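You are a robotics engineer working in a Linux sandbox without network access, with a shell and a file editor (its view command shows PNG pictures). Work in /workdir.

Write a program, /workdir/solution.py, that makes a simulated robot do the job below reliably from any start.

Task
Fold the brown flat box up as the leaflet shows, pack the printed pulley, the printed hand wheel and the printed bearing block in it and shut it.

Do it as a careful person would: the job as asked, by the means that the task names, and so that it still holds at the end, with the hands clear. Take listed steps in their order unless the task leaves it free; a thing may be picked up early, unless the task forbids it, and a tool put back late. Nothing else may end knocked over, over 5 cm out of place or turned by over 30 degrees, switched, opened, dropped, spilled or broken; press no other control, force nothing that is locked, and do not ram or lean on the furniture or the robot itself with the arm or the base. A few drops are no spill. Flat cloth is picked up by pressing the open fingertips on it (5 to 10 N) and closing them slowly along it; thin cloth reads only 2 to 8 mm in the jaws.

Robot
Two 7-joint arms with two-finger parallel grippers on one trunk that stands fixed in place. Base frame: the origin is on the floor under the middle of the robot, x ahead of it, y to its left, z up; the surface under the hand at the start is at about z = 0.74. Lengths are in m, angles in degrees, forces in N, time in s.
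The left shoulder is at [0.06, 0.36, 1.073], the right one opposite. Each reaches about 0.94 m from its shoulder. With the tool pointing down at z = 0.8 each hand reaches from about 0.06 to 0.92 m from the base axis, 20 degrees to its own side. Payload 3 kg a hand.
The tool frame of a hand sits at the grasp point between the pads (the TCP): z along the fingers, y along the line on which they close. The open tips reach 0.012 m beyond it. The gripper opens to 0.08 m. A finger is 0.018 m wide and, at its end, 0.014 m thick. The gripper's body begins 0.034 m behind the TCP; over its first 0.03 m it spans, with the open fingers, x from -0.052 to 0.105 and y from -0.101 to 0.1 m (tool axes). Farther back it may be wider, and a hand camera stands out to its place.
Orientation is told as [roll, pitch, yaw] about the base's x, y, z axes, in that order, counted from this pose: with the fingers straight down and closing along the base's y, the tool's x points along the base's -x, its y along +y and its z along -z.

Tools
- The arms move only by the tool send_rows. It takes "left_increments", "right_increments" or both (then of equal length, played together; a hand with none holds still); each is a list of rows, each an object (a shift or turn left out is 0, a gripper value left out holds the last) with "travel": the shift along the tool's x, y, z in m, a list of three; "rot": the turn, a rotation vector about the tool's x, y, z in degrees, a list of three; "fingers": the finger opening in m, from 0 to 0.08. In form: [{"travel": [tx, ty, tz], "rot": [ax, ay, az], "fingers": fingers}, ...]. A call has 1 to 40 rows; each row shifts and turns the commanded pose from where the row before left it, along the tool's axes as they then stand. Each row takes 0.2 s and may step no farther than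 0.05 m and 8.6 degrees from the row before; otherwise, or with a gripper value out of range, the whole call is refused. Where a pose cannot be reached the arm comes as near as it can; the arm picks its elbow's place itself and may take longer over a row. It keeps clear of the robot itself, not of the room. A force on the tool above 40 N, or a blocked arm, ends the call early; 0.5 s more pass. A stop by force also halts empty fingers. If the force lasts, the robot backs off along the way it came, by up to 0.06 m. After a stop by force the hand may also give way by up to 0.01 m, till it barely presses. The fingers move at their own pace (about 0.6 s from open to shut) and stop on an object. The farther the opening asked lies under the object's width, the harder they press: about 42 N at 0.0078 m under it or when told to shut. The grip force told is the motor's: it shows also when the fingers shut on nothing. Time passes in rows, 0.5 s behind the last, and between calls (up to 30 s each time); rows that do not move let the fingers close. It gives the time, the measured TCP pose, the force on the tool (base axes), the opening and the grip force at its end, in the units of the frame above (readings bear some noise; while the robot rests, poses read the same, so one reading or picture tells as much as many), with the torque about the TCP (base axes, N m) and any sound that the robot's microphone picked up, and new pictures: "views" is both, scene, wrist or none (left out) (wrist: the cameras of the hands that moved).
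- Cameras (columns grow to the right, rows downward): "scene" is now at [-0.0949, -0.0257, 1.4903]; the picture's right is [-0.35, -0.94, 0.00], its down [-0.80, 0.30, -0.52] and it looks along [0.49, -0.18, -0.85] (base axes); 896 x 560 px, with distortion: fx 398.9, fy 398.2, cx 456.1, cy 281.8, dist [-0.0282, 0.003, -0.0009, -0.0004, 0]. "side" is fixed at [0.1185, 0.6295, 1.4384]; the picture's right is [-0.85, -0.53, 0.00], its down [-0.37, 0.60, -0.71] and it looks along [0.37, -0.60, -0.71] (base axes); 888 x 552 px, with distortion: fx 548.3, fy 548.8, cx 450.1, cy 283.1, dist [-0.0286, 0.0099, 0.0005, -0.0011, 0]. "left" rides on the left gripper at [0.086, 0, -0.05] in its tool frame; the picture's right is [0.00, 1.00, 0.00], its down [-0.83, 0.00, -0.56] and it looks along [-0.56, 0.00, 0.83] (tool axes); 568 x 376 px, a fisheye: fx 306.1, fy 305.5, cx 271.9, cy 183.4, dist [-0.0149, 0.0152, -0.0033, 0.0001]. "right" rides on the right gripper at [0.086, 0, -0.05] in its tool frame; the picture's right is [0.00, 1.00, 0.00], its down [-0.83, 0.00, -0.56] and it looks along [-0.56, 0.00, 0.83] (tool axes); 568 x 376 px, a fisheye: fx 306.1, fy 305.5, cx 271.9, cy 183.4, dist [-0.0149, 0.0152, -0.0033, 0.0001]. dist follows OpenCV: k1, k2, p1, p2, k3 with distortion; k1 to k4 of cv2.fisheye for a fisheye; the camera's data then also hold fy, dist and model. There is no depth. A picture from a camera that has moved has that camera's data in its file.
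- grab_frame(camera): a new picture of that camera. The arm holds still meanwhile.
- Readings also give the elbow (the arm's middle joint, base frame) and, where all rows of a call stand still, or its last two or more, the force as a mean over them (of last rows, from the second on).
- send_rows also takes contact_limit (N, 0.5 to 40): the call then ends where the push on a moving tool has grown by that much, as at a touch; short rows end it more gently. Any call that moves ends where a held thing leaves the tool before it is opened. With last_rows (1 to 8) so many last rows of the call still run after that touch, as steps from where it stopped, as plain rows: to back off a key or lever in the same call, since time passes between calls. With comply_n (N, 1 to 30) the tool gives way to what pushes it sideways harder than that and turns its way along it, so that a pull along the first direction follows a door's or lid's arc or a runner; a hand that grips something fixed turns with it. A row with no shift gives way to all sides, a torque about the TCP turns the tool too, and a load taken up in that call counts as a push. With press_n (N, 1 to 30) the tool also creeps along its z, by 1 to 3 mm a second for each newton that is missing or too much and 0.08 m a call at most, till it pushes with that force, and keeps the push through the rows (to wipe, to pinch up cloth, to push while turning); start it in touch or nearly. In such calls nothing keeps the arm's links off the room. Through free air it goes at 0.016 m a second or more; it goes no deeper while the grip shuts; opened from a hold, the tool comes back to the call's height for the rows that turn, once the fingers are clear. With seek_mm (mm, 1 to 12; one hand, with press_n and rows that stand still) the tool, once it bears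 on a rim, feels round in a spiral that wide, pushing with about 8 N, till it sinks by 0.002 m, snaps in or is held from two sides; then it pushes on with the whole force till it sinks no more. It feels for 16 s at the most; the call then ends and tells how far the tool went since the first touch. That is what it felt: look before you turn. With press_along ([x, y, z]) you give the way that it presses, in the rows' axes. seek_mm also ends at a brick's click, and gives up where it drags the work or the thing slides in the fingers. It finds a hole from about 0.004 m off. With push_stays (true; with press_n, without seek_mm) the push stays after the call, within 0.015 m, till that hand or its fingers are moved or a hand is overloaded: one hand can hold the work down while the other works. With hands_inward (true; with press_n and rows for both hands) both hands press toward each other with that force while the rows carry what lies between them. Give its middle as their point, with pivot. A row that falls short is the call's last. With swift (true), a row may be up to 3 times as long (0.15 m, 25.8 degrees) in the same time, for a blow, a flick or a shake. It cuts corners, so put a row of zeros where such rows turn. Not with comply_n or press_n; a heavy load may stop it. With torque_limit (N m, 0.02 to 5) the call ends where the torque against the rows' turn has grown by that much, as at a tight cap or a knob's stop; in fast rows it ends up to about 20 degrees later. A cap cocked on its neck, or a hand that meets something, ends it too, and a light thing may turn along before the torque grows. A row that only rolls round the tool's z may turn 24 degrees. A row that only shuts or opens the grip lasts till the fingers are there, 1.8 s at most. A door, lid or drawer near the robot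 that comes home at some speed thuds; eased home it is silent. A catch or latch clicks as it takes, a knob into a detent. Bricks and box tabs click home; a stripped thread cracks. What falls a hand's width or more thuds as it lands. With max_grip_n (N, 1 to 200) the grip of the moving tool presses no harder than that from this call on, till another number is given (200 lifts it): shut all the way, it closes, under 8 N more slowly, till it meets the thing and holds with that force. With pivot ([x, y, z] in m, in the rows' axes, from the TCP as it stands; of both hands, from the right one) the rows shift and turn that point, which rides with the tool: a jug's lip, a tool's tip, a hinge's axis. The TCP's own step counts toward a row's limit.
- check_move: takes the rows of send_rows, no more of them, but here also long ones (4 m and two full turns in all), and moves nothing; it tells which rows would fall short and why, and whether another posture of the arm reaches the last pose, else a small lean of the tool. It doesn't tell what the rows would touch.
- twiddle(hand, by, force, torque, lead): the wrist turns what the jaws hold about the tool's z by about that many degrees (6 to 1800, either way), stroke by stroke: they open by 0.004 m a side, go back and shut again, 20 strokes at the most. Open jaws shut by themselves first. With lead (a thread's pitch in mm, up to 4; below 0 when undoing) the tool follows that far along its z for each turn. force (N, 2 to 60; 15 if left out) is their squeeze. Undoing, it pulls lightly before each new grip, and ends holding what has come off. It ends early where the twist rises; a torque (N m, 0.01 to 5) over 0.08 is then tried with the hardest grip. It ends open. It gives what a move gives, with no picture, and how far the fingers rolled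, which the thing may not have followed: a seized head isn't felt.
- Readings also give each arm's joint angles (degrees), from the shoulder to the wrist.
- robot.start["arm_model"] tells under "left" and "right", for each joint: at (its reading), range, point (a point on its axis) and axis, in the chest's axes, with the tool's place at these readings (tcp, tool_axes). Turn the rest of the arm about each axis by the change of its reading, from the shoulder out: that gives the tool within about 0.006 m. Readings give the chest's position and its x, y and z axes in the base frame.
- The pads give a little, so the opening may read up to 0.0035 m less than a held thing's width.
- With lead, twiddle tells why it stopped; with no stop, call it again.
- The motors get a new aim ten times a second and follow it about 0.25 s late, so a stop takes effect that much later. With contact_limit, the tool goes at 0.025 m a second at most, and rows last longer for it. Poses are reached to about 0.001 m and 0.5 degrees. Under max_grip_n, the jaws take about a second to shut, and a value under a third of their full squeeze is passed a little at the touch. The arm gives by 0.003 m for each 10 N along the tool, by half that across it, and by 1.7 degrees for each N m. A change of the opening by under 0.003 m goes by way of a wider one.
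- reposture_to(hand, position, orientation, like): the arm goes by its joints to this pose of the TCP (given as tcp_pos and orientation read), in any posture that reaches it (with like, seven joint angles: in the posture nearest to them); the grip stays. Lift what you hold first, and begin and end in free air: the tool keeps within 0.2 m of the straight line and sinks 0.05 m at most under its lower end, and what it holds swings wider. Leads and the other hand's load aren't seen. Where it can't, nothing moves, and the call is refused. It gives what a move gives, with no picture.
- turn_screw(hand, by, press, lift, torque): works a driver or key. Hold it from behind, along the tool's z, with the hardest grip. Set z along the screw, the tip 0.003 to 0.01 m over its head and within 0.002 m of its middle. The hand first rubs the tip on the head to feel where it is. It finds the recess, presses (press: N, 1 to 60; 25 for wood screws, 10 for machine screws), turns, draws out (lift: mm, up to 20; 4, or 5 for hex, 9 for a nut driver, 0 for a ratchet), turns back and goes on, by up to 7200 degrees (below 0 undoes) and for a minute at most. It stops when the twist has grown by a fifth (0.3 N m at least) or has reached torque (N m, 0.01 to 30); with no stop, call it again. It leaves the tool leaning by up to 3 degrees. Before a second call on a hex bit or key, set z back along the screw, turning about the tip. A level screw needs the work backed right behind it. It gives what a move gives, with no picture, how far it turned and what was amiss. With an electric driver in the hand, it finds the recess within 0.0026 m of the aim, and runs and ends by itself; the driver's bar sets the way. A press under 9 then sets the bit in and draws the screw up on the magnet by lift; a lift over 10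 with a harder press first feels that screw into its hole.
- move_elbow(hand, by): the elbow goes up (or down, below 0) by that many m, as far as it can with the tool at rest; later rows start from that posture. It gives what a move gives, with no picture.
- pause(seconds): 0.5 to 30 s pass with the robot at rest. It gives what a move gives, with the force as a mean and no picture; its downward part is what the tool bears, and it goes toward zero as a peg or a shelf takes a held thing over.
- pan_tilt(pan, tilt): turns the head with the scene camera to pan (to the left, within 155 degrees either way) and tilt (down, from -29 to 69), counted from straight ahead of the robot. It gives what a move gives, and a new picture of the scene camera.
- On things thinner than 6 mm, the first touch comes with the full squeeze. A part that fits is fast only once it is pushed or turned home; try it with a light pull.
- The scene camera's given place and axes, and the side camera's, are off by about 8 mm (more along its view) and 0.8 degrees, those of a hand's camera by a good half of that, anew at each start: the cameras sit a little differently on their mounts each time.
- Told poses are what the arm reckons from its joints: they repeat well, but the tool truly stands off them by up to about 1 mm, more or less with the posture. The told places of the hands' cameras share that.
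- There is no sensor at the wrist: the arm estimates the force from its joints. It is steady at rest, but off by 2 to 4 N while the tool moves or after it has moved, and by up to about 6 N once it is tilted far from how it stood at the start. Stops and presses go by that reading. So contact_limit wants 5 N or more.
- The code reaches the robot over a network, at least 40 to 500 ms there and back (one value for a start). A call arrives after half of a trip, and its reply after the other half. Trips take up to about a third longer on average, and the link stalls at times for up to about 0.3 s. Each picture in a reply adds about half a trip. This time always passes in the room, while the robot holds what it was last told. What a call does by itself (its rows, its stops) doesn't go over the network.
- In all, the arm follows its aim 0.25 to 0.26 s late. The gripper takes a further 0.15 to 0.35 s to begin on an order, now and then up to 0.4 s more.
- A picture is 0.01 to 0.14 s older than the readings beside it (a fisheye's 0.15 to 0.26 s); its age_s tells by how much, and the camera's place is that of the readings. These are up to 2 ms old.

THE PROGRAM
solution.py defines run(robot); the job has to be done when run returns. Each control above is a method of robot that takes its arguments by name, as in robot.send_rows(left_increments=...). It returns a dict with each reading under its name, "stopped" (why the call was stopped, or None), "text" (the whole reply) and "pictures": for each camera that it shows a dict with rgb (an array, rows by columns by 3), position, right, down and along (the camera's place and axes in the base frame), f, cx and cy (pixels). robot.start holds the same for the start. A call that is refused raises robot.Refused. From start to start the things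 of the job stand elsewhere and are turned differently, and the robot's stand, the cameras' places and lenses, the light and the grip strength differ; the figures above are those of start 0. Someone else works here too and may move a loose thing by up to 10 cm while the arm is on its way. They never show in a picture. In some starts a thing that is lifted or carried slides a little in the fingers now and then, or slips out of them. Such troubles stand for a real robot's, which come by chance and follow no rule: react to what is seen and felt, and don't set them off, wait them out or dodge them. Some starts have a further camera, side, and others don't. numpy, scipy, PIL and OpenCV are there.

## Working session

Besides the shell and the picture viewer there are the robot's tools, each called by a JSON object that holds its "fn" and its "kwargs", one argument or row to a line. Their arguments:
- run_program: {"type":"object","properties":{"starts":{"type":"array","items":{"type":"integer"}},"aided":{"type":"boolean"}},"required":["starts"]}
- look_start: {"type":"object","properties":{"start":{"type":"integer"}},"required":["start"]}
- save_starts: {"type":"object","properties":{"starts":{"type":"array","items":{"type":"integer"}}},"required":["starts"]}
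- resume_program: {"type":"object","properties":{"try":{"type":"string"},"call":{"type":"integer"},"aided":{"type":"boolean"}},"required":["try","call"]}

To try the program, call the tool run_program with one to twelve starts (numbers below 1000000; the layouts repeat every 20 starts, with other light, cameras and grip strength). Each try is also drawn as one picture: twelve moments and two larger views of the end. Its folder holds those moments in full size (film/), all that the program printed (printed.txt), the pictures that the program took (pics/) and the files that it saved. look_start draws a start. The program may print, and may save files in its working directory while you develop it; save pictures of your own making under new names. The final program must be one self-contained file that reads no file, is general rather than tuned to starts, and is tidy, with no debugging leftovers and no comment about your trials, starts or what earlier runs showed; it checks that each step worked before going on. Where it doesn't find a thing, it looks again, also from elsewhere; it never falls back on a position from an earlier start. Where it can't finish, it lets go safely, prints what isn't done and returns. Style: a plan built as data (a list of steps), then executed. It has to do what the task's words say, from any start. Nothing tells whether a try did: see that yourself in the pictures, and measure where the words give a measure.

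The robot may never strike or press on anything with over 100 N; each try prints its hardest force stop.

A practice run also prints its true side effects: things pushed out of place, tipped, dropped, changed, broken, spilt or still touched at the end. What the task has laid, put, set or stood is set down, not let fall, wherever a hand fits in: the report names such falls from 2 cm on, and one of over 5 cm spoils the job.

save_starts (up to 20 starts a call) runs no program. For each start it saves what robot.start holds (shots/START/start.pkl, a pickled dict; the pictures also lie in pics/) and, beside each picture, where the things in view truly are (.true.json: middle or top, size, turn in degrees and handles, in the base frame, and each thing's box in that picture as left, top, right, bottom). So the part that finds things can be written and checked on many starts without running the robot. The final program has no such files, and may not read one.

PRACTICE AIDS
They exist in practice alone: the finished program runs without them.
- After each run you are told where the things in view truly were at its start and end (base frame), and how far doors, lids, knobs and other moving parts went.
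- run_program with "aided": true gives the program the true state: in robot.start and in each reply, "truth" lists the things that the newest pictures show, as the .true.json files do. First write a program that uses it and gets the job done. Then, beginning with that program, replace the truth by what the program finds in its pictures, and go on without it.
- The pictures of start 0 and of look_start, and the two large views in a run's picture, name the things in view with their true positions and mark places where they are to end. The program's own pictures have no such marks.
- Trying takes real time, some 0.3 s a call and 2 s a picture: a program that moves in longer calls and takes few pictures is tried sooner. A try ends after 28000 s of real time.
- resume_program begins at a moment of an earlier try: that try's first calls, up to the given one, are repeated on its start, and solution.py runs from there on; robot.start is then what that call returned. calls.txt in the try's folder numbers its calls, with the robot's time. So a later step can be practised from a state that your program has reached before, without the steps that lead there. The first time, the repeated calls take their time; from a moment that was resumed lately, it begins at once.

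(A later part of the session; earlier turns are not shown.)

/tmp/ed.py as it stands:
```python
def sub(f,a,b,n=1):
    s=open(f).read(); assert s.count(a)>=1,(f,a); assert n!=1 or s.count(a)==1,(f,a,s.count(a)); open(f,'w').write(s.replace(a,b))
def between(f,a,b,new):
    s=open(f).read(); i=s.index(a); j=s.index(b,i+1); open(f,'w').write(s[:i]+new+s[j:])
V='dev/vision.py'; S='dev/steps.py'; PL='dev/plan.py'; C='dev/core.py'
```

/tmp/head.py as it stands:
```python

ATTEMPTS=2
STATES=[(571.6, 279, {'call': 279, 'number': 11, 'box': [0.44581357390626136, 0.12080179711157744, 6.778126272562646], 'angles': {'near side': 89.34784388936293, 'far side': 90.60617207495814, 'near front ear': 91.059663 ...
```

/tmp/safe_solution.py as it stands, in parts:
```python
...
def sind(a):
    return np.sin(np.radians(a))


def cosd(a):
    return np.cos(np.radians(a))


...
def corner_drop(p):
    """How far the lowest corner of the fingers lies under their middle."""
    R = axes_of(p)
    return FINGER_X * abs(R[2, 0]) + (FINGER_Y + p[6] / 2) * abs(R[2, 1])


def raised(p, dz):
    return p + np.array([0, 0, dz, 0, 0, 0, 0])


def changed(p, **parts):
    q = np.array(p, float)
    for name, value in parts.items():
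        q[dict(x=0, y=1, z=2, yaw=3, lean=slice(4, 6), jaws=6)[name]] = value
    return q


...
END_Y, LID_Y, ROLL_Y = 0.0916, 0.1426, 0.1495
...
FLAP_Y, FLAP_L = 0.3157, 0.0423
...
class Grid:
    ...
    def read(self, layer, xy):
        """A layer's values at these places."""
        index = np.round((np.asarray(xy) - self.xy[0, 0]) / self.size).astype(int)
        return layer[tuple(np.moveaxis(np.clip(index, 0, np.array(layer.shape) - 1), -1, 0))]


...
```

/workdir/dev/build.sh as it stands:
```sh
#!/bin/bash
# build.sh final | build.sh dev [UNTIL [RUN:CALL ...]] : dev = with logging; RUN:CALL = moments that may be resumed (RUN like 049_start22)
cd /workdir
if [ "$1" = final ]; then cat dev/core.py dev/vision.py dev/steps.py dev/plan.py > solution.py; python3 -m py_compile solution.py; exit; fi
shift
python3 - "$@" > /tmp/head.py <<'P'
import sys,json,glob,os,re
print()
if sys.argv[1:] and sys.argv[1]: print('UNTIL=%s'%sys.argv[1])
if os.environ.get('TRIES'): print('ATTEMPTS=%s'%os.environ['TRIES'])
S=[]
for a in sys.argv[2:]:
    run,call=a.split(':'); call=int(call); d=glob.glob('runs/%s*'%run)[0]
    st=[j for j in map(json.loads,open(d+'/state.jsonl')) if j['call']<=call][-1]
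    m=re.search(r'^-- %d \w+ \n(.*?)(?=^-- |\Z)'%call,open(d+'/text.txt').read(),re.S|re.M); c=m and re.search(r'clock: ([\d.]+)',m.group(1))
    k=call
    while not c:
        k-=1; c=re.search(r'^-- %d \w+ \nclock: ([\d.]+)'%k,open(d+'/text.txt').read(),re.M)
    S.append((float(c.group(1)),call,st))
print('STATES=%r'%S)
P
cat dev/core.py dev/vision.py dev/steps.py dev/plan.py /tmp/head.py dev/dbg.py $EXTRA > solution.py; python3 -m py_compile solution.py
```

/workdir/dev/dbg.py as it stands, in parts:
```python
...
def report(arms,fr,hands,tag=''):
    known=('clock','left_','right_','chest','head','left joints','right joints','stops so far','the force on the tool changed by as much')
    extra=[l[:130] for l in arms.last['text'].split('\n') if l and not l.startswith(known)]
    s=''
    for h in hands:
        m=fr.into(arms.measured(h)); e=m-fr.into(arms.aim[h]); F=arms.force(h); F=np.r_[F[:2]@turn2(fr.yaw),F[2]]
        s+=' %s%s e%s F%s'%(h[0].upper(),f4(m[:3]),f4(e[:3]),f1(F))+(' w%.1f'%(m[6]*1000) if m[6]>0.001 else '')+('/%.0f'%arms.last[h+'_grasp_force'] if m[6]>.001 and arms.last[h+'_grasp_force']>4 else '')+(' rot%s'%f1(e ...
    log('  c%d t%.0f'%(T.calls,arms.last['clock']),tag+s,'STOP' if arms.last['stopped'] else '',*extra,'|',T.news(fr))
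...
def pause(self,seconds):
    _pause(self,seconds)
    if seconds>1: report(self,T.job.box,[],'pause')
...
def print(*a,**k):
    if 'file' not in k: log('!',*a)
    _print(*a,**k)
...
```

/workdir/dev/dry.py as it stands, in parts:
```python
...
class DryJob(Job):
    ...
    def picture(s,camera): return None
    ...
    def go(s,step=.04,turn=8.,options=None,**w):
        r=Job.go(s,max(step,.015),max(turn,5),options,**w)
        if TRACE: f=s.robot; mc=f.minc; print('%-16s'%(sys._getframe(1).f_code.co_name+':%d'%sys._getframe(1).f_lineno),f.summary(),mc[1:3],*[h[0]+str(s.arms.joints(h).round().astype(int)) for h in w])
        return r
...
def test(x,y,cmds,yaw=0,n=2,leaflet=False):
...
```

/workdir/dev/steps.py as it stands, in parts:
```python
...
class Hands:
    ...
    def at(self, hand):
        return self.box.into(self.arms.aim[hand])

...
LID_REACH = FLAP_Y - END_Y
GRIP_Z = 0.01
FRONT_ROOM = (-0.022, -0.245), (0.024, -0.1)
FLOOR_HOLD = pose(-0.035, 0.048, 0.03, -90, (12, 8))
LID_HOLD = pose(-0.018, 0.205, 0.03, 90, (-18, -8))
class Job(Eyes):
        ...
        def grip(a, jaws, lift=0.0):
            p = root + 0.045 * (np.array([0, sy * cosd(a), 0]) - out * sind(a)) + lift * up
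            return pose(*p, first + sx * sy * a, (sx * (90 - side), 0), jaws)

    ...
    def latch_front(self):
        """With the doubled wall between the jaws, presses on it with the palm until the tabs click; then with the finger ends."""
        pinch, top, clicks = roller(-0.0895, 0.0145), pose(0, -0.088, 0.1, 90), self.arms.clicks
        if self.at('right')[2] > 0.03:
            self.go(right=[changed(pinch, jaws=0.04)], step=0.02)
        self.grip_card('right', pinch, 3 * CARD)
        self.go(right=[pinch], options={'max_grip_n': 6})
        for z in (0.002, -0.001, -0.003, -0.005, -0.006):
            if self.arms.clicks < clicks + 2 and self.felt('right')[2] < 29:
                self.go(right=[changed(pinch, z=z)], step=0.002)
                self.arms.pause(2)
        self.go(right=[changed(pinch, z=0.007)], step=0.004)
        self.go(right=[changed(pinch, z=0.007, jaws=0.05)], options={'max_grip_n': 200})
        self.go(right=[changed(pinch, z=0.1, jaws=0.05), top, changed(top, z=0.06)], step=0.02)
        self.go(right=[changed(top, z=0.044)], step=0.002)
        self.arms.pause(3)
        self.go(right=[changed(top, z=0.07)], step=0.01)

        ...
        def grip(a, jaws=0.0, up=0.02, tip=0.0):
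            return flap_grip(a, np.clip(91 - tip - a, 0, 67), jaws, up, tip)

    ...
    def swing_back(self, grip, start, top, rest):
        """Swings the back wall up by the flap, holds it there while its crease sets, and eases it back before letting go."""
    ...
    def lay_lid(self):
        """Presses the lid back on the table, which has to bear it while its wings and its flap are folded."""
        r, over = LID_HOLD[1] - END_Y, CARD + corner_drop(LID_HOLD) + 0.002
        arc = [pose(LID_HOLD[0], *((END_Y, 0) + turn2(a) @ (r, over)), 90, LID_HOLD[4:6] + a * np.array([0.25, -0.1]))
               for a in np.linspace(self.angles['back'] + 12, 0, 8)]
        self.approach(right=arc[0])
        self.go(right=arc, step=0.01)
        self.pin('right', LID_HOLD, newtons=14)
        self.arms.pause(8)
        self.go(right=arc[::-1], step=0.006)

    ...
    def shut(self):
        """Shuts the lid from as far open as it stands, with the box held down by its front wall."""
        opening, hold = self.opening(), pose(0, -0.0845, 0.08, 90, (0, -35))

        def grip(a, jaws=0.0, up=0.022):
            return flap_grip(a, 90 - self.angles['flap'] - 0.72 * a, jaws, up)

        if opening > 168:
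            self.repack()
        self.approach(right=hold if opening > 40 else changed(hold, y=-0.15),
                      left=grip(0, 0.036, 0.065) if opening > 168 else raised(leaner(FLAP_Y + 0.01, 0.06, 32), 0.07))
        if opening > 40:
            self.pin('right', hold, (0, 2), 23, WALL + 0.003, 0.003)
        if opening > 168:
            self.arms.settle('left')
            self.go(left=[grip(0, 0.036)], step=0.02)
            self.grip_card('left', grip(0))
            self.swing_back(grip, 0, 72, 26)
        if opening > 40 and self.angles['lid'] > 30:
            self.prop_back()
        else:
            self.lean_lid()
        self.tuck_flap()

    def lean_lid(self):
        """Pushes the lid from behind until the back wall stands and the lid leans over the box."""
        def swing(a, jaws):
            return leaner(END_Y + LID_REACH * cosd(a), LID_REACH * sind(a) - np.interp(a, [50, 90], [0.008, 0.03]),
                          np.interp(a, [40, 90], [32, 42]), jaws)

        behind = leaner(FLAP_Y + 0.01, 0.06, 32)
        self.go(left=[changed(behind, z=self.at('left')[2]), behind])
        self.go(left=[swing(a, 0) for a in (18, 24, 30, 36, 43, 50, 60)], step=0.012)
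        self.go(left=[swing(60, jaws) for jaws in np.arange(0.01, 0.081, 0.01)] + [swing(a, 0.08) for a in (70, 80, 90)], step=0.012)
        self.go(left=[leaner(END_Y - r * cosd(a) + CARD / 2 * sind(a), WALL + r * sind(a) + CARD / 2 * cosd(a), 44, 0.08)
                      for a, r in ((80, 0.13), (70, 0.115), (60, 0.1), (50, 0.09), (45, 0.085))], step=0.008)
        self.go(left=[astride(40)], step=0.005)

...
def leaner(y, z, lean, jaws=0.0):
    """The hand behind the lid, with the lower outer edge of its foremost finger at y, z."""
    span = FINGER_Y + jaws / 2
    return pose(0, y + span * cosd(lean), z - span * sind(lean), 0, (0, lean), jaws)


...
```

```bash
cd /workdir
python3 - <<'E'
exec(open('/tmp/ed.py').read())
sub(S,"self.swing_back(grip, 0, 72, 26)","self.swing_back(grip, 0, TOP, 12)")
sub(S,"GRIP_Z = 0.01\n","GRIP_Z = 0.01\nTOP = 88\n")
sub(S,"""        behind = leaner(FLAP_Y + 0.01, 0.06, 32)
        self.go(left=[changed(behind, z=self.at('left')[2]), behind])
        self.go(left=[swing(a, 0) for a in (18, 24, 30, 36, 43, 50, 60)], step=0.012)
""","""        behind = leaner(FLAP_Y + 0.03, 0.03, 32)
        self.go(left=[changed(behind, z=self.at('left')[2]), behind])
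        self.go(left=[raised(swing(3, 0), 0.012) + (0, 0.025, 0, 0, 0, 0, 0), swing(3, 0) + (0, 0.02, 0, 0, 0, 0, 0)] + [swing(a, 0) for a in (3, 8, 13, 18, 24, 30, 36, 43, 50, 60)], step=0.012)
""")
E
cat > /tmp/t1.py <<'E'
exec(open('/workdir/dev/dry.py').read())
for TOP in (72,80,88,94):
  print(TOP,*[test(x,y,['j.shut()'],yaw) for x,y,yaw in((.47,-.07,0),(.44,-.09,3),(.44,0,-3),(.49,-.09,3))],sep='|')
p=leaner(FLAP_Y,.0037,32); print(p,corner_drop(p))
E
OMP_NUM_THREADS=1 python3 /tmp/t1.py
```

```text
72|c 61 a 61 f 46 s 0 j22 w  7|c 57 a 57 f 41 s 0 j15 w  1|c 67 a 67 f 51 s 0 j18 w  8|c 62 a 62 f 47 s 0 j22 w  6
80|c 43 a 43 f 18 s 0 j22 w  6|c 35 a 35 f 16 s 0 j15 w -0|c 49 a 49 f 18 s 0 j18 w  3|c 43 a 43 f 20 s 0 j22 w  6
88|c-11 a-11 f-21 s 0 j22 w  6|c-20 a-20 f-24 s 0 j15 w -0|c -4 a -4 f-22 s 0 j18 w  8|c -9 a -9 f-20 s 0 j22 w  5
94|c-48 a-48 f-53 s 0 j22 w  6|c-57 a-57 f-56 s 0 j15 w -1|c-46 a-46 f-53 s 0 j18 w  8|c-41 a-41 f-52 s 0 j22 w  5
[ 0.00000000e+00  3.27148649e-01 -3.45391007e-03  0.00000000e+00
  0.00000000e+00  3.20000000e+01  0.00000000e+00] 0.007153910067148266
```

```bash
cd /workdir && python3 - <<'E'
exec(open('/tmp/ed.py').read())
sub(S,"self.swing_back(grip, 0, TOP, 12)","self.swing_back(grip, 0, 80, 16)")
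sub(S,"GRIP_Z = 0.01\nTOP = 88\n","GRIP_Z = 0.01\n")
sub(S,"""        self.arms.pause(3)
        self.go(left=[grip(a) for a in np.linspace(top""","""        self.arms.pause(8)
        self.go(left=[grip(a) for a in np.linspace(top""")
between(S,"        def swing(a, jaws):","        self.go(left=[swing(60, jaws)",'''        def swing(a, jaws):
            return leaner(END_Y + LID_REACH * cosd(a) - np.interp(a, [7, 30], [0.003, 0]),
                          LID_REACH * sind(a) - np.interp(a, [50, 90], [0.008, 0.03]), np.interp(a, [40, 90], [32, 42]), jaws)

        behind = leaner(FLAP_Y + 0.032, 0.02, 32)
        self.go(left=[changed(behind, z=self.at('left')[2]), raised(behind, 0.015)])
        self.go(left=[behind] + [swing(a, 0) for a in (7, 12, 18, 24, 30, 36, 43, 50, 60)], step=0.012)
''')
E
cat > /tmp/t1.py <<'E'
exec(open('/workdir/dev/dry.py').read())
print(*[test(x,y,['j.shut()'],yaw) for x,y,yaw in((.47,-.07,0),(.44,-.09,3),(.44,0,-3),(.49,-.09,3),(.44,-.09,-3),(.44,0,3))],sep='|')
E
OMP_NUM_THREADS=1 python3 /tmp/t1.py
cat > /tmp/extra.py <<'E'

_lean=Job.lean_lid
def lean_lid(self):
    self.arms.pause(2); self.picture('scene'); report(self.arms,self.box,[],'REST'); _lean(self)
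Job.lean_lid=lean_lid
E
EXTRA=/tmp/extra.py TRIES=2 dev/build.sh dev "" 063_start101:508; head -5 runs/063_start101/calls.txt; grep -n "^50[6-9]\|^ *50[6-9]" runs/063_start101/calls.txt | cut -c1-150
```

```text
c 43 a 43 f 18 s 0 j22 w  8|c 35 a 35 f 16 s 0 j15 w  2|c 49 a 49 f 18 s 0 j18 w  4|c 43 a 43 f 20 s 0 j22 w  7|c 36 a 36 f 16 s 0 j16 w  7|c 49 a 49 f 19 s 0 j13 w  5
1 3.3 s send_rows
2 6.0 s reposture_to
3 7.3 s reposture_to
4 8.6 s pan_tilt
5 9.1 s grab_frame
506:506 1021.1 s grab_frame
507:507 1025.0 s send_rows
508:508 1025.2 s grab_frame
509:509 1026.9 s send_rows
```

```bash
cd /workdir && EXTRA=/tmp/extra.py TRIES=3 dev/build.sh dev ""
```

```text
(no output)
```

{"fn": "run_program", "kwargs": {
  "starts": [120,122,123,125,126,127,128,129,131,132,135,138],
  "aided": true
}}

```text
start 120: the program ran to its end; ended at 1221 s after 557 calls; force stops 0; side effects: none; picture: runs/064_start120/film.png
truly, at the start (base frame, m): brown flat box middle [0.352, 0.003, 0.741], turned 2.0 degrees; printed pulley middle [0.533, -0.24, 0.75], turned 66.0 degrees; brown flat box inside top [0.352, 0.004, 0.743], turned 2.0 degrees; printed hand wheel middle [0.552, -0.126, 0.75], turned -145.0 degrees; printed bearing block middle [0.328, -0.26, 0.75], turned 156.0 degrees; brown flat box right side middle [0.464, 0.007, 0.741], turned to 0.0 degrees (shut 90.0, open 0.0); brown flat box right back ear middle [0.46, 0.123, 0.741], turned to 0.0 degrees (shut 90.0, open 0.0); brown flat box back wall middle [0.348, 0.12, 0.741], turned to -0.0 degrees (shut 90.0, open 0.0); box leaflet middle [0.743, 0.057, 0.873], turned -101.0 degrees; brown flat box right front ear middle [0.468, -0.111, 0.741], turned to -0.0 degrees (shut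 90.0, open 0.0); brown flat box right lid wing middle [0.446, 0.239, 0.741], turned to 0.0 degrees (shut 90.0, open 0.0); brown flat box front wall middle [0.356, -0.114, 0.741], turned to -0.0 degrees (shut 90.0, open 0.0); brown flat box wall top middle [0.357, -0.143, 0.741], turned to -0.0 degrees (shut 90.0, open 0.0); brown flat box lid middle [0.344, 0.232, 0.741], turned to 0.0 degrees (shut 90.0, open 0.0); cloth tray middle [0.5, -0.51, 0.76], turned -90.0 degrees; brown flat box left side middle [0.24, -0.001, 0.741], turned to -0.0 degrees (shut 90.0, open 0.0)
truly, at the end (base frame, m): brown flat box middle [0.468, -0.072, 0.741], turned -1.0 degrees; printed pulley middle [0.426, -0.048, 0.753], turned 66.0 degrees; brown flat box inside top [0.468, -0.07, 0.743], turned -1.0 degrees; printed hand wheel middle [0.506, -0.047, 0.753], turned -146.0 degrees; printed bearing block middle [0.468, -0.102, 0.753], turned -178.0 degrees; brown flat box wall top middle [0.467, -0.16, 0.793], turned to 88.8 degrees (shut 90.0, open 0.0); brown flat box right front ear middle [0.525, -0.161, 0.767], turned to 89.6 degrees (shut 90.0, open 0.0); brown flat box front wall middle [0.467, -0.164, 0.767], turned to 89.4 degrees (shut 90.0, open 0.0); brown flat box inner wall middle [0.467, -0.157, 0.768], turned to 90.4 degrees (shut 90.0, open 0.0); brown flat box lid flap middle [0.467, -0.152, 0.765], turned to 85.4 degrees (shut 90.0, open 0.0); brown flat box left front ear middle [0.41, -0.16, 0.767], turned to 89.6 degrees (shut 90.0, open 0.0); brown flat box right side middle [0.555, -0.073, 0.767], turned to 89.6 degrees (shut 90.0, open 0.0); brown flat box right lid wing middle [0.549, -0.068, 0.769], turned to 92.6 degrees (shut 90.0, open 0.0); brown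 flat box lid middle [0.468, -0.065, 0.789], turned to 94.4 degrees (shut 90.0, open 0.0); cloth tray middle [0.5, -0.51, 0.76], turned -90.0 degrees; brown flat box left lid wing middle [0.387, -0.067, 0.769], turned to 93.1 degrees (shut 90.0, open 0.0)
truly, parts that move: brown flat box right side turns from 90 (shut) to 0 (open) degrees: 0 at the start, 0 to 139.7 on the way, 89.6 at the end; brown flat box right back ear turns from 90 (shut) to 0 (open) degrees: 0 at the start, -10.6 to 151.1 on the way, 89.7 at the end; brown flat box back wall turns from 90 (shut) to 0 (open) degrees: -0 at the start, -1.2 to 90.5 on the way, 87.8 at the end; brown flat box right front ear turns from 90 (shut) to 0 (open) degrees: -0 at the start, -10.7 to 150.7 on the way, 89.6 at the end; brown flat box right lid wing turns from 90 (shut) to 0 (open) degrees: 0 at the start, 0 to 156.7 on the way, 92.6 at the end; brown flat box front wall turns from 90 (shut) to 0 (open) degrees: -0 at the start, -0.1 to 90.5 on the way, 89.4 at the end; brown flat box wall top turns from 90 (shut) to 0 (open) degrees: -0 at the start, -1.3 to 97.8 on the way, 88.8 at the end; brown flat box lid turns from 90 (shut) to 0 (open) degrees: 0 at the start, -1.8 to 94.4 on the way, 94.4 at the end
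The box is folded, packed and shut.

start 122: the program ran to its end; ended at 1255 s after 572 calls; force stops 0; side effects: none; picture: runs/064_start122/film.png
truly, at the start (base frame, m): brown flat box middle [0.466, 0.125, 0.741], turned 25.0 degrees; printed pulley middle [0.415, -0.152, 0.75], turned 15.0 degrees; brown flat box inside top [0.465, 0.127, 0.743], turned 25.0 degrees; printed hand wheel middle [0.559, -0.13, 0.75], turned 149.0 degrees; printed bearing block middle [0.698, -0.115, 0.75], turned -3.0 degrees; brown flat box right side middle [0.568, 0.172, 0.741], turned to -0.0 degrees (shut 90.0, open 0.0); brown flat box right back ear middle [0.519, 0.278, 0.741], turned to 0.0 degrees (shut 90.0, open 0.0); brown flat box right front ear middle [0.616, 0.065, 0.741], turned to -0.0 degrees (shut 90.0, open 0.0); box leaflet middle [0.841, 0.249, 0.873], turned -107.0 degrees; brown flat box back wall middle [0.417, 0.232, 0.741], turned to -0.0 degrees (shut 90.0, open 0.0); brown flat box front wall middle [0.514, 0.018, 0.741], turned to -0.0 degrees (shut 90.0, open 0.0); brown flat box right lid wing middle [0.462, 0.379, 0.741], turned to 0.0 degrees (shut 90.0, open 0.0); brown flat box wall top middle [0.526, -0.008, 0.741], turned to -0.0 degrees (shut 90.0, open 0.0); cloth tray middle [0.6, -0.36, 0.76], turned -90.0 degrees; brown flat box inner wall middle [0.538, -0.034, 0.741], turned to -0.0 degrees (shut 90.0, open 0.0); brown flat box lid middle [0.37, 0.334, 0.741], turned to -0.0 degrees (shut 90.0, open 0.0)
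truly, at the end (base frame, m): brown flat box middle [0.471, -0.01, 0.741], turned 0.0 degrees; printed pulley middle [0.428, 0.017, 0.753], turned 10.0 degrees; brown flat box inside top [0.471, -0.008, 0.743], turned 0.0 degrees; printed hand wheel middle [0.509, 0.017, 0.753], turned 143.0 degrees; printed bearing block middle [0.469, -0.04, 0.753], turned 0.0 degrees; cloth tray middle [0.6, -0.36, 0.76], turned -90.0 degrees; brown flat box wall top middle [0.472, -0.098, 0.793], turned to 88.6 degrees (shut 90.0, open 0.0); brown flat box right front ear middle [0.529, -0.098, 0.767], turned to 89.6 degrees (shut 90.0, open 0.0); brown flat box front wall middle [0.472, -0.101, 0.767], turned to 89.4 degrees (shut 90.0, open 0.0); brown flat box inner wall middle [0.472, -0.094, 0.768], turned to 90.6 degrees (shut 90.0, open 0.0); brown flat box lid flap middle [0.472, -0.09, 0.765], turned to 85.5 degrees (shut 90.0, open 0.0); brown flat box left front ear middle [0.414, -0.098, 0.767], turned to 89.6 degrees (shut 90.0, open 0.0); brown flat box right side middle [0.558, -0.009, 0.767], turned to 89.6 degrees (shut 90.0, open 0.0); brown flat box lid middle [0.471, -0.003, 0.789], turned to 94.3 degrees (shut 90.0, open 0.0); brown flat box right lid wing middle [0.552, -0.005, 0.769], turned to 92.2 degrees (shut 90.0, open 0.0); brown flat box left lid wing middle [0.39, -0.006, 0.769], turned to 92.3 degrees (shut 90.0, open 0.0)
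truly, parts that move: brown flat box right side turns from 90 (shut) to 0 (open) degrees: -0 at the start, -0 to 139.7 on the way, 89.6 at the end; brown flat box right back ear turns from 90 (shut) to 0 (open) degrees: 0 at the start, -10.5 to 151.8 on the way, 89.9 at the end; brown flat box right front ear turns from 90 (shut) to 0 (open) degrees: -0 at the start, -10.5 to 150.3 on the way, 89.6 at the end; brown flat box back wall turns from 90 (shut) to 0 (open) degrees: -0 at the start, -0.5 to 90.5 on the way, 87.9 at the end; brown flat box front wall turns from 90 (shut) to 0 (open) degrees: -0 at the start, -2 to 91.7 on the way, 89.4 at the end; brown flat box right lid wing turns from 90 (shut) to 0 (open) degrees: 0 at the start, 0 to 155.8 on the way, 92.2 at the end; brown flat box wall top turns from 90 (shut) to 0 (open) degrees: -0 at the start, -0.8 to 98.3 on the way, 88.6 at the end; brown flat box inner wall turns from 90 (shut) to 0 (open) degrees: -0 at the start, -0.4 to 108.3 on the way, 90.6 at the end
The box is folded, packed and shut.

start 123: the program ran to its end; ended at 1192 s after 609 calls; force stops 0; side effects: none; picture: runs/064_start123/film.png
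truly, at the start (base frame, m): brown flat box middle [0.401, 0.124, 0.741], turned 6.0 degrees; printed pulley middle [0.312, -0.058, 0.75], turned 125.0 degrees; brown flat box inside top [0.401, 0.125, 0.743], turned 6.0 degrees; printed hand wheel middle [0.354, -0.17, 0.75], turned -12.0 degrees; printed bearing block middle [0.579, -0.106, 0.75], turned -42.0 degrees; cloth tray middle [0.55, -0.36, 0.76], turned -90.0 degrees; brown flat box right back ear middle [0.501, 0.251, 0.741], turned to 0.0 degrees (shut 90.0, open 0.0); brown flat box right side middle [0.513, 0.135, 0.741], turned to 0.0 degrees (shut 90.0, open 0.0); brown flat box back wall middle [0.39, 0.24, 0.741], turned to -0.0 degrees (shut 90.0, open 0.0); brown flat box right lid wing middle [0.48, 0.365, 0.741], turned to 0.0 degrees (shut 90.0, open 0.0); brown flat box inner wall middle [0.418, -0.05, 0.741], turned to -0.0 degrees (shut 90.0, open 0.0); box leaflet middle [0.758, 0.164, 0.873], turned -93.0 degrees; brown flat box wall top middle [0.416, -0.022, 0.741], turned to -0.0 degrees (shut 90.0, open 0.0); brown flat box lid middle [0.379, 0.352, 0.741], turned to 0.0 degrees (shut 90.0, open 0.0); brown flat box front wall middle [0.413, 0.007, 0.741], turned to -0.0 degrees (shut 90.0, open 0.0); brown flat box right front ear middle [0.524, 0.018, 0.741], turned to -0.0 degrees (shut 90.0, open 0.0)
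truly, at the end (base frame, m): brown flat box middle [0.47, -0.013, 0.741], turned 0.0 degrees; printed pulley middle [0.427, 0.013, 0.753], turned 124.0 degrees; brown flat box inside top [0.47, -0.011, 0.743], turned 0.0 degrees; printed hand wheel middle [0.506, 0.014, 0.753], turned -76.0 degrees; printed bearing block middle [0.469, -0.043, 0.753], turned 0.0 degrees; cloth tray middle [0.55, -0.36, 0.76], turned -90.0 degrees; brown flat box wall top middle [0.47, -0.102, 0.793], turned to 89.6 degrees (shut 90.0, open 0.0); brown flat box right front ear middle [0.528, -0.101, 0.767], turned to 89.6 degrees (shut 90.0, open 0.0); brown flat box front wall middle [0.47, -0.105, 0.767], turned to 89.4 degrees (shut 90.0, open 0.0); brown flat box inner wall middle [0.47, -0.098, 0.767], turned to 89.6 degrees (shut 90.0, open 0.0); brown flat box lid flap middle [0.47, -0.093, 0.765], turned to 85.5 degrees (shut 90.0, open 0.0); brown flat box left front ear middle [0.413, -0.101, 0.767], turned to 89.6 degrees (shut 90.0, open 0.0); brown flat box right side middle [0.557, -0.013, 0.767], turned to 89.6 degrees (shut 90.0, open 0.0); brown flat box right lid wing middle [0.552, -0.009, 0.769], turned to 92.3 degrees (shut 90.0, open 0.0); brown flat box lid middle [0.47, -0.006, 0.789], turned to 94.3 degrees (shut 90.0, open 0.0); brown flat box left lid wing middle [0.389, -0.009, 0.769], turned to 92.0 degrees (shut 90.0, open 0.0)
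truly, parts that move: brown flat box right back ear turns from 90 (shut) to 0 (open) degrees: 0 at the start, -16.6 to 151.4 on the way, 89.9 at the end; brown flat box right side turns from 90 (shut) to 0 (open) degrees: 0 at the start, 0 to 142.1 on the way, 89.6 at the end; brown flat box back wall turns from 90 (shut) to 0 (open) degrees: -0 at the start, -1.1 to 90.5 on the way, 87.9 at the end; brown flat box right lid wing turns from 90 (shut) to 0 (open) degrees: 0 at the start, 0 to 156.5 on the way, 92.3 at the end; brown flat box inner wall turns from 90 (shut) to 0 (open) degrees: -0 at the start, -0.8 to 108 on the way, 89.6 at the end; brown flat box wall top turns from 90 (shut) to 0 (open) degrees: -0 at the start, -1.2 to 98.3 on the way, 89.6 at the end; brown flat box lid turns from 90 (shut) to 0 (open) degrees: 0 at the start, -1.6 to 94.3 on the way, 94.3 at the end; brown flat box front wall turns from 90 (shut) to 0 (open) degrees: -0 at the start, -1 to 90.7 on the way, 89.4 at the end
pack the hand wheel: the hand wheel is not in the jaws
The box is folded, packed and shut.

start 125: the program ran to its end; ended at 671 s after 355 calls; force stops 0; side effects: none; picture: runs/064_start125/film.png
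truly, at the start (base frame, m): brown flat box middle [0.555, 0.124, 0.741], turned 6.0 degrees; printed pulley middle [0.663, -0.203, 0.75], turned -30.0 degrees; brown flat box inside top [0.555, 0.126, 0.743], turned 6.0 degrees; printed hand wheel middle [0.558, -0.196, 0.75], turned 151.0 degrees; printed bearing block middle [0.431, -0.112, 0.75], turned -19.0 degrees; brown flat box back wall middle [0.544, 0.241, 0.741], turned to -0.0 degrees (shut 90.0, open 0.0); brown flat box left back ear middle [0.432, 0.229, 0.741], turned to 0.0 degrees (shut 90.0, open 0.0); brown flat box left side middle [0.443, 0.113, 0.741], turned to 0.0 degrees (shut 90.0, open 0.0); brown flat box right back ear middle [0.655, 0.251, 0.741], turned to 0.0 degrees (shut 90.0, open 0.0); brown flat box lid middle [0.533, 0.352, 0.741], turned to 0.0 degrees (shut 90.0, open 0.0); cloth tray middle [0.65, -0.46, 0.76], turned -90.0 degrees; brown flat box right side middle [0.667, 0.135, 0.741], turned to 0.0 degrees (shut 90.0, open 0.0); brown flat box left lid wing middle [0.431, 0.346, 0.741], turned to 0.0 degrees (shut 90.0, open 0.0); brown flat box front wall middle [0.567, 0.007, 0.741], turned to -0.0 degrees (shut 90.0, open 0.0); brown flat box left front ear middle [0.455, -0.004, 0.741], turned to -0.0 degrees (shut 90.0, open 0.0); brown flat box wall top middle [0.569, -0.021, 0.741], turned to -0.0 degrees (shut 90.0, open 0.0)
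truly, at the end (base frame, m): brown flat box middle [0.489, 0.133, 0.742], turned 7.0 degrees; printed pulley middle [0.663, -0.203, 0.75], turned -30.0 degrees; brown flat box inside top [0.489, 0.135, 0.743], turned 7.0 degrees; printed hand wheel middle [0.558, -0.196, 0.75], turned 151.0 degrees; printed bearing block middle [0.431, -0.112, 0.75], turned -19.0 degrees; brown flat box lid flap middle [0.449, 0.468, 0.742], turned to 0.3 degrees (shut 90.0, open 0.0); brown flat box right lid wing middle [0.563, 0.376, 0.742], turned to 0.2 degrees (shut 90.0, open 0.0); brown flat box lid middle [0.462, 0.361, 0.741], turned to 0.0 degrees (shut 90.0, open 0.0); cloth tray middle [0.65, -0.46, 0.76], turned -90.0 degrees; brown flat box left lid wing middle [0.36, 0.352, 0.742], turned to 0.1 degrees (shut 90.0, open 0.0); brown flat box right back ear middle [0.536, 0.229, 0.767], turned to 87.4 degrees (shut 90.0, open 0.0); brown flat box back wall middle [0.475, 0.25, 0.742], turned to -0.1 degrees (shut 90.0, open 0.0); brown flat box left back ear middle [0.421, 0.215, 0.767], turned to 88.0 degrees (shut 90.0, open 0.0); brown flat box wall top middle [0.499, 0.045, 0.793], turned to 88.0 degrees (shut 90.0, open 0.0); brown flat box front wall middle [0.5, 0.042, 0.767], turned to 89.4 degrees (shut 90.0, open 0.0); brown flat box right front ear middle [0.557, 0.052, 0.767], turned to 89.6 degrees (shut 90.0, open 0.0)
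truly, parts that move: brown flat box back wall turns from 90 (shut) to 0 (open) degrees: -0 at the start, -1.9 to 0.3 on the way, -0.1 at the end; brown flat box left back ear turns from 90 (shut) to 0 (open) degrees: 0 at the start, -7.7 to 151.1 on the way, 88 at the end; brown flat box left side turns from 90 (shut) to 0 (open) degrees: 0 at the start, 0 to 138.4 on the way, 89.1 at the end; brown flat box right back ear turns from 90 (shut) to 0 (open) degrees: 0 at the start, -9 to 150.1 on the way, 87.4 at the end; brown flat box lid turns from 90 (shut) to 0 (open) degrees: 0 at the start, -0.3 to 1.9 on the way, 0 at the end; brown flat box right side turns from 90 (shut) to 0 (open) degrees: 0 at the start, 0 to 139 on the way, 89.1 at the end; brown flat box left lid wing turns from 90 (shut) to 0 (open) degrees: 0 at the start, 0 to 0.1 on the way, 0.1 at the end; brown flat box front wall turns from 90 (shut) to 0 (open) degrees: -0 at the start, -0.2 to 91.2 on the way, 89.4 at the end
fold the far side up: something on the table has been moved
fold the far side up: something on the table has been moved
raise the back wall: something on the table has been moved
raise the back wall: something on the table has been moved
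raise the back wall: something on the table has been moved
Not done: raise the back wall; pack the pulley; pack the hand wheel; pack the bearing block; make room for the wings; lay the lid back; fold the far wing in; fold the near wing in; make room for the lid; fold the flap in; shut the lid

start 126: the program ran to its end; ended at 1189 s after 570 calls; force stops 0; side effects: none; picture: runs/064_start126/film.png
truly, at the start (base frame, m): brown flat box middle [0.473, 0.158, 0.741], turned 23.0 degrees; printed pulley middle [0.465, -0.104, 0.75], turned -101.0 degrees; brown flat box inside top [0.472, 0.16, 0.743], turned 23.0 degrees; printed hand wheel middle [0.62, -0.118, 0.75], turned -46.0 degrees; printed bearing block middle [0.377, -0.167, 0.75], turned -99.0 degrees; box leaflet middle [0.747, 0.258, 0.873], turned -84.0 degrees; brown flat box right side middle [0.576, 0.202, 0.741], turned to 0.0 degrees (shut 90.0, open 0.0); brown flat box right back ear middle [0.531, 0.309, 0.741], turned to 0.0 degrees (shut 90.0, open 0.0); brown flat box back wall middle [0.428, 0.267, 0.741], turned to -0.0 degrees (shut 90.0, open 0.0); brown flat box right front ear middle [0.622, 0.093, 0.741], turned to -0.0 degrees (shut 90.0, open 0.0); brown flat box front wall middle [0.518, 0.05, 0.741], turned to -0.0 degrees (shut 90.0, open 0.0); brown flat box right lid wing middle [0.477, 0.412, 0.741], turned to 0.0 degrees (shut 90.0, open 0.0); brown flat box inner wall middle [0.541, -0.003, 0.741], turned to 0.0 degrees (shut 90.0, open 0.0); cloth tray middle [0.55, -0.41, 0.76], turned -90.0 degrees; brown flat box lid middle [0.384, 0.37, 0.741], turned to 0.0 degrees (shut 90.0, open 0.0); brown flat box left side middle [0.37,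 0.115, 0.741], turned to 0.0 degrees (shut 90.0, open 0.0)
truly, at the end (base frame, m): brown flat box middle [0.471, -0.073, 0.741], turned 0.0 degrees; printed pulley middle [0.428, -0.046, 0.753], turned -103.0 degrees; brown flat box inside top [0.472, -0.071, 0.743], turned 0.0 degrees; printed hand wheel middle [0.507, -0.046, 0.753], turned -47.0 degrees; printed bearing block middle [0.467, -0.103, 0.753], turned 180.0 degrees; brown flat box wall top middle [0.471, -0.161, 0.793], turned to 87.8 degrees (shut 90.0, open 0.0); brown flat box right front ear middle [0.528, -0.162, 0.767], turned to 89.6 degrees (shut 90.0, open 0.0); cloth tray middle [0.55, -0.41, 0.76], turned -90.0 degrees; brown flat box front wall middle [0.471, -0.165, 0.767], turned to 89.4 degrees (shut 90.0, open 0.0); brown flat box inner wall middle [0.471, -0.158, 0.768], turned to 91.4 degrees (shut 90.0, open 0.0); brown flat box lid flap middle [0.471, -0.153, 0.765], turned to 86.3 degrees (shut 90.0, open 0.0); brown flat box left front ear middle [0.413, -0.161, 0.767], turned to 89.6 degrees (shut 90.0, open 0.0); brown flat box right side middle [0.558, -0.074, 0.767], turned to 89.6 degrees (shut 90.0, open 0.0); brown flat box lid middle [0.472, -0.067, 0.789], turned to 93.7 degrees (shut 90.0, open 0.0); brown flat box right lid wing middle [0.552, -0.07, 0.769], turned to 93.5 degrees (shut 90.0, open 0.0); box leaflet middle [0.747, 0.258, 0.873], turned -84.0 degrees
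truly, parts that move: brown flat box right side turns from 90 (shut) to 0 (open) degrees: 0 at the start, 0 to 142.7 on the way, 89.6 at the end; brown flat box right back ear turns from 90 (shut) to 0 (open) degrees: 0 at the start, -18.1 to 150.6 on the way, 90.7 at the end; brown flat box back wall turns from 90 (shut) to 0 (open) degrees: -0 at the start, -2.2 to 90.6 on the way, 88.5 at the end; brown flat box right front ear turns from 90 (shut) to 0 (open) degrees: -0 at the start, -18.2 to 149.7 on the way, 89.6 at the end; brown flat box front wall turns from 90 (shut) to 0 (open) degrees: -0 at the start, -0.1 to 91.5 on the way, 89.4 at the end; brown flat box right lid wing turns from 90 (shut) to 0 (open) degrees: 0 at the start, 0 to 158.1 on the way, 93.5 at the end; brown flat box inner wall turns from 90 (shut) to 0 (open) degrees: 0 at the start, -0.5 to 106.6 on the way, 91.4 at the end; brown flat box lid turns from 90 (shut) to 0 (open) degrees: 0 at the start, -2.5 to 93.7 on the way, 93.7 at the end
The box is folded, packed and shut.

start 127: the program ran to its end; ended at 1238 s after 595 calls; force stops 0; side effects: none; picture: runs/064_start127/film.png
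truly, at the start (base frame, m): brown flat box middle [0.398, 0.258, 0.741], turned 2.0 degrees; printed pulley middle [0.32, -0.148, 0.75], turned 18.0 degrees; brown flat box inside top [0.398, 0.26, 0.743], turned 2.0 degrees; printed hand wheel middle [0.402, -0.069, 0.75], turned 58.0 degrees; printed bearing block middle [0.503, -0.024, 0.75], turned -43.0 degrees; brown flat box inner wall middle [0.402, 0.084, 0.741], turned to 0.0 degrees (shut 90.0, open 0.0); brown flat box wall top middle [0.402, 0.112, 0.741], turned to -0.0 degrees (shut 90.0, open 0.0); brown flat box right front ear middle [0.513, 0.144, 0.741], turned to -0.0 degrees (shut 90.0, open 0.0); brown flat box front wall middle [0.401, 0.141, 0.741], turned to -0.0 degrees (shut 90.0, open 0.0); brown flat box back wall middle [0.394, 0.375, 0.741], turned to -0.0 degrees (shut 90.0, open 0.0); brown flat box right side middle [0.51, 0.261, 0.741], turned to 0.0 degrees (shut 90.0, open 0.0); brown flat box right back ear middle [0.506, 0.378, 0.741], turned to 0.0 degrees (shut 90.0, open 0.0); brown flat box left side middle [0.286, 0.255, 0.741], turned to 0.0 degrees (shut 90.0, open 0.0); brown flat box left front ear middle [0.289, 0.138, 0.741], turned to -0.0 degrees (shut 90.0, open 0.0); brown flat box left back ear middle [0.282, 0.372, 0.741], turned to 0.0 degrees (shut 90.0, open 0.0); box leaflet middle [0.705, 0.276, 0.873], turned -88.0 degrees
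truly, at the end (base frame, m): brown flat box middle [0.458, -0.014, 0.741], turned 0.0 degrees; printed pulley middle [0.418, 0.012, 0.753], turned 16.0 degrees; brown flat box inside top [0.458, -0.012, 0.743], turned 0.0 degrees; printed hand wheel middle [0.495, 0.014, 0.753], turned 57.0 degrees; printed bearing block middle [0.458, -0.042, 0.753], turned 0.0 degrees; cloth tray middle [0.5, -0.36, 0.76], turned -90.0 degrees; brown flat box wall top middle [0.458, -0.102, 0.793], turned to 88.7 degrees (shut 90.0, open 0.0); brown flat box right front ear middle [0.516, -0.103, 0.767], turned to 89.6 degrees (shut 90.0, open 0.0); brown flat box front wall middle [0.458, -0.106, 0.767], turned to 89.4 degrees (shut 90.0, open 0.0); brown flat box inner wall middle [0.458, -0.099, 0.768], turned to 90.5 degrees (shut 90.0, open 0.0); brown flat box lid flap middle [0.458, -0.095, 0.765], turned to 86.5 degrees (shut 90.0, open 0.0); box leaflet middle [0.705, 0.276, 0.873], turned -88.0 degrees; brown flat box left front ear middle [0.401, -0.102, 0.767], turned to 89.6 degrees (shut 90.0, open 0.0); brown flat box right side middle [0.545, -0.014, 0.767], turned to 89.6 degrees (shut 90.0, open 0.0); brown flat box right lid wing middle [0.539, -0.011, 0.769], turned to 93.0 degrees (shut 90.0, open 0.0); brown flat box lid middle [0.458, -0.008, 0.789], turned to 93.4 degrees (shut 90.0, open 0.0)
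truly, parts that move: brown flat box inner wall turns from 90 (shut) to 0 (open) degrees: 0 at the start, -0.5 to 107.8 on the way, 90.5 at the end; brown flat box wall top turns from 90 (shut) to 0 (open) degrees: -0 at the start, -0.9 to 98.4 on the way, 88.7 at the end; brown flat box right front ear turns from 90 (shut) to 0 (open) degrees: -0 at the start, -16.9 to 150.4 on the way, 89.6 at the end; brown flat box front wall turns from 90 (shut) to 0 (open) degrees: -0 at the start, -0.1 to 90.8 on the way, 89.4 at the end; brown flat box back wall turns from 90 (shut) to 0 (open) degrees: -0 at the start, -2 to 90.5 on the way, 88.7 at the end; brown flat box right side turns from 90 (shut) to 0 (open) degrees: 0 at the start, 0 to 142.2 on the way, 89.6 at the end; brown flat box right back ear turns from 90 (shut) to 0 (open) degrees: 0 at the start, -16.9 to 151.6 on the way, 90.9 at the end; brown flat box left side turns from 90 (shut) to 0 (open) degrees: 0 at the start, 0 to 141.4 on the way, 89.6 at the end
The box is folded, packed and shut.

start 128: the program ran to its end; ended at 1099 s after 578 calls; force stops 0; side effects: none; picture: runs/064_start128/film.png
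truly, at the start (base frame, m): brown flat box middle [0.474, 0.153, 0.741], turned -4.0 degrees; printed pulley middle [0.322, -0.022, 0.75], turned -141.0 degrees; brown flat box inside top [0.474, 0.155, 0.743], turned -4.0 degrees; printed hand wheel middle [0.454, -0.104, 0.75], turned 96.0 degrees; printed bearing block middle [0.615, -0.074, 0.75], turned -101.0 degrees; brown flat box right back ear middle [0.594, 0.262, 0.741], turned to 0.0 degrees (shut 90.0, open 0.0); brown flat box back wall middle [0.482, 0.27, 0.741], turned to -0.0 degrees (shut 90.0, open 0.0); box leaflet middle [0.744, 0.329, 0.873], turned -91.0 degrees; brown flat box right lid wing middle [0.591, 0.379, 0.741], turned to 0.0 degrees (shut 90.0, open 0.0); brown flat box lid middle [0.489, 0.382, 0.741], turned to 0.0 degrees (shut 90.0, open 0.0); brown flat box right side middle [0.586, 0.146, 0.741], turned to 0.0 degrees (shut 90.0, open 0.0); brown flat box left back ear middle [0.37, 0.277, 0.741], turned to 0.0 degrees (shut 90.0, open 0.0); brown flat box left lid wing middle [0.388, 0.392, 0.741], turned to 0.0 degrees (shut 90.0, open 0.0); brown flat box left side middle [0.362, 0.161, 0.741], turned to 0.0 degrees (shut 90.0, open 0.0); brown flat box lid flap middle [0.496, 0.489, 0.741], turned to 0.0 degrees (shut 90.0, open 0.0); brown flat box inner wall middle [0.463, -0.021, 0.741], turned to 0.0 degrees (shut 90.0, open 0.0)
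truly, at the end (base frame, m): brown flat box middle [0.47, -0.013, 0.741], turned 0.0 degrees; printed pulley middle [0.428, 0.013, 0.753], turned -142.0 degrees; brown flat box inside top [0.47, -0.012, 0.743], turned 0.0 degrees; printed hand wheel middle [0.508, 0.014, 0.753], turned 94.0 degrees; printed bearing block middle [0.467, -0.043, 0.753], turned 179.0 degrees; cloth tray middle [0.55, -0.36, 0.76], turned -90.0 degrees; brown flat box wall top middle [0.47, -0.102, 0.793], turned to 88.8 degrees (shut 90.0, open 0.0); brown flat box right front ear middle [0.527, -0.102, 0.767], turned to 89.6 degrees (shut 90.0, open 0.0); box leaflet middle [0.744, 0.329, 0.873], turned -91.0 degrees; brown flat box front wall middle [0.47, -0.105, 0.767], turned to 89.4 degrees (shut 90.0, open 0.0); brown flat box inner wall middle [0.47, -0.098, 0.768], turned to 90.4 degrees (shut 90.0, open 0.0); brown flat box lid flap middle [0.47, -0.094, 0.765], turned to 86.0 degrees (shut 90.0, open 0.0); brown flat box left front ear middle [0.412, -0.102, 0.767], turned to 89.6 degrees (shut 90.0, open 0.0); brown flat box right side middle [0.557, -0.014, 0.767], turned to 89.6 degrees (shut 90.0, open 0.0); brown flat box right lid wing middle [0.551, -0.01, 0.769], turned to 92.7 degrees (shut 90.0, open 0.0); brown flat box lid middle [0.47, -0.007, 0.789], turned to 93.9 degrees (shut 90.0, open 0.0)
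truly, parts that move: brown flat box right back ear turns from 90 (shut) to 0 (open) degrees: 0 at the start, -11.2 to 151.4 on the way, 90.4 at the end; brown flat box back wall turns from 90 (shut) to 0 (open) degrees: -0 at the start, -1.3 to 90.5 on the way, 88.3 at the end; brown flat box right lid wing turns from 90 (shut) to 0 (open) degrees: 0 at the start, 0 to 158.2 on the way, 92.7 at the end; brown flat box lid turns from 90 (shut) to 0 (open) degrees: 0 at the start, -2.9 to 93.9 on the way, 93.9 at the end; brown flat box right side turns from 90 (shut) to 0 (open) degrees: 0 at the start, 0 to 140 on the way, 89.6 at the end; brown flat box left back ear turns from 90 (shut) to 0 (open) degrees: 0 at the start, -14.7 to 150.7 on the way, 89.5 at the end; brown flat box left lid wing turns from 90 (shut) to 0 (open) degrees: 0 at the start, 0 to 157.8 on the way, 93.3 at the end; brown flat box left side turns from 90 (shut) to 0 (open) degrees: 0 at the start, 0 to 141.7 on the way, 89.6 at the end
The box is folded, packed and shut.

start 129: the program ran to its end; ended at 1068 s after 581 calls; force stops 0; side effects: none; picture: runs/064_start129/film.png
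truly, at the start (base frame, m): brown flat box middle [0.425, 0.117, 0.741], turned 10.0 degrees; printed pulley middle [0.607, -0.095, 0.75], turned -88.0 degrees; brown flat box inside top [0.425, 0.119, 0.743], turned 10.0 degrees; printed hand wheel middle [0.494, -0.201, 0.75], turned -50.0 degrees; printed bearing block middle [0.665, -0.013, 0.75], turned 104.0 degrees; cloth tray middle [0.55, -0.36, 0.76], turned -90.0 degrees; box leaflet middle [0.768, 0.288, 0.873], turned -107.0 degrees; brown flat box inner wall middle [0.456, -0.054, 0.741], turned to 0.0 degrees (shut 90.0, open 0.0); brown flat box right back ear middle [0.514, 0.252, 0.741], turned to 0.0 degrees (shut 90.0, open 0.0); brown flat box wall top middle [0.451, -0.026, 0.741], turned to -0.0 degrees (shut 90.0, open 0.0); brown flat box right lid wing middle [0.484, 0.364, 0.741], turned to 0.0 degrees (shut 90.0, open 0.0); brown flat box right side middle [0.536, 0.137, 0.741], turned to 0.0 degrees (shut 90.0, open 0.0); brown flat box front wall middle [0.446, 0.002, 0.741], turned to -0.0 degrees (shut 90.0, open 0.0); brown flat box back wall middle [0.404, 0.233, 0.741], turned to -0.0 degrees (shut 90.0, open 0.0); brown flat box right front ear middle [0.556, 0.022, 0.741], turned to -0.0 degrees (shut 90.0, open 0.0); brown flat box lid middle [0.384, 0.343, 0.741], turned to 0.0 degrees (shut 90.0, open 0.0)
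truly, at the end (base frame, m): brown flat box middle [0.469, -0.011, 0.741], turned 0.0 degrees; printed pulley middle [0.428, 0.015, 0.753], turned -88.0 degrees; brown flat box inside top [0.469, -0.01, 0.743], turned 0.0 degrees; printed hand wheel middle [0.506, 0.016, 0.753], turned -96.0 degrees; printed bearing block middle [0.469, -0.04, 0.753], turned 0.0 degrees; cloth tray middle [0.55, -0.36, 0.76], turned -90.0 degrees; brown flat box wall top middle [0.47, -0.1, 0.793], turned to 89.8 degrees (shut 90.0, open 0.0); brown flat box right front ear middle [0.527, -0.1, 0.767], turned to 89.6 degrees (shut 90.0, open 0.0); brown flat box front wall middle [0.47, -0.103, 0.767], turned to 89.4 degrees (shut 90.0, open 0.0); brown flat box inner wall middle [0.47, -0.096, 0.767], turned to 89.4 degrees (shut 90.0, open 0.0); brown flat box lid flap middle [0.47, -0.092, 0.765], turned to 85.8 degrees (shut 90.0, open 0.0); brown flat box left front ear middle [0.413, -0.1, 0.767], turned to 89.6 degrees (shut 90.0, open 0.0); box leaflet middle [0.768, 0.288, 0.873], turned -107.0 degrees; brown flat box right side middle [0.556, -0.011, 0.767], turned to 89.6 degrees (shut 90.0, open 0.0); brown flat box right lid wing middle [0.551, -0.007, 0.769], turned to 92.6 degrees (shut 90.0, open 0.0); brown flat box lid middle [0.469, -0.005, 0.789], turned to 94.1 degrees (shut 90.0, open 0.0)
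truly, parts that move: brown flat box inner wall turns from 90 (shut) to 0 (open) degrees: 0 at the start, -0.7 to 107.3 on the way, 89.4 at the end; brown flat box right back ear turns from 90 (shut) to 0 (open) degrees: 0 at the start, -13.2 to 151.7 on the way, 89.5 at the end; brown flat box wall top turns from 90 (shut) to 0 (open) degrees: -0 at the start, -1.1 to 98.3 on the way, 89.8 at the end; brown flat box right lid wing turns from 90 (shut) to 0 (open) degrees: 0 at the start, 0 to 157.3 on the way, 92.6 at the end; brown flat box right side turns from 90 (shut) to 0 (open) degrees: 0 at the start, 0 to 141 on the way, 89.6 at the end; brown flat box front wall turns from 90 (shut) to 0 (open) degrees: -0 at the start, -2 to 90.9 on the way, 89.4 at the end; brown flat box back wall turns from 90 (shut) to 0 (open) degrees: -0 at the start, -1.2 to 90.5 on the way, 88.1 at the end; brown flat box right front ear turns from 90 (shut) to 0 (open) degrees: -0 at the start, -13.2 to 149.9 on the way, 89.6 at the end
The box is folded, packed and shut.

start 131: the program ran to its end; ended at 1014 s after 546 calls; force stops 1, the hardest at 40 N; side effects: none; picture: runs/064_start131/film.png
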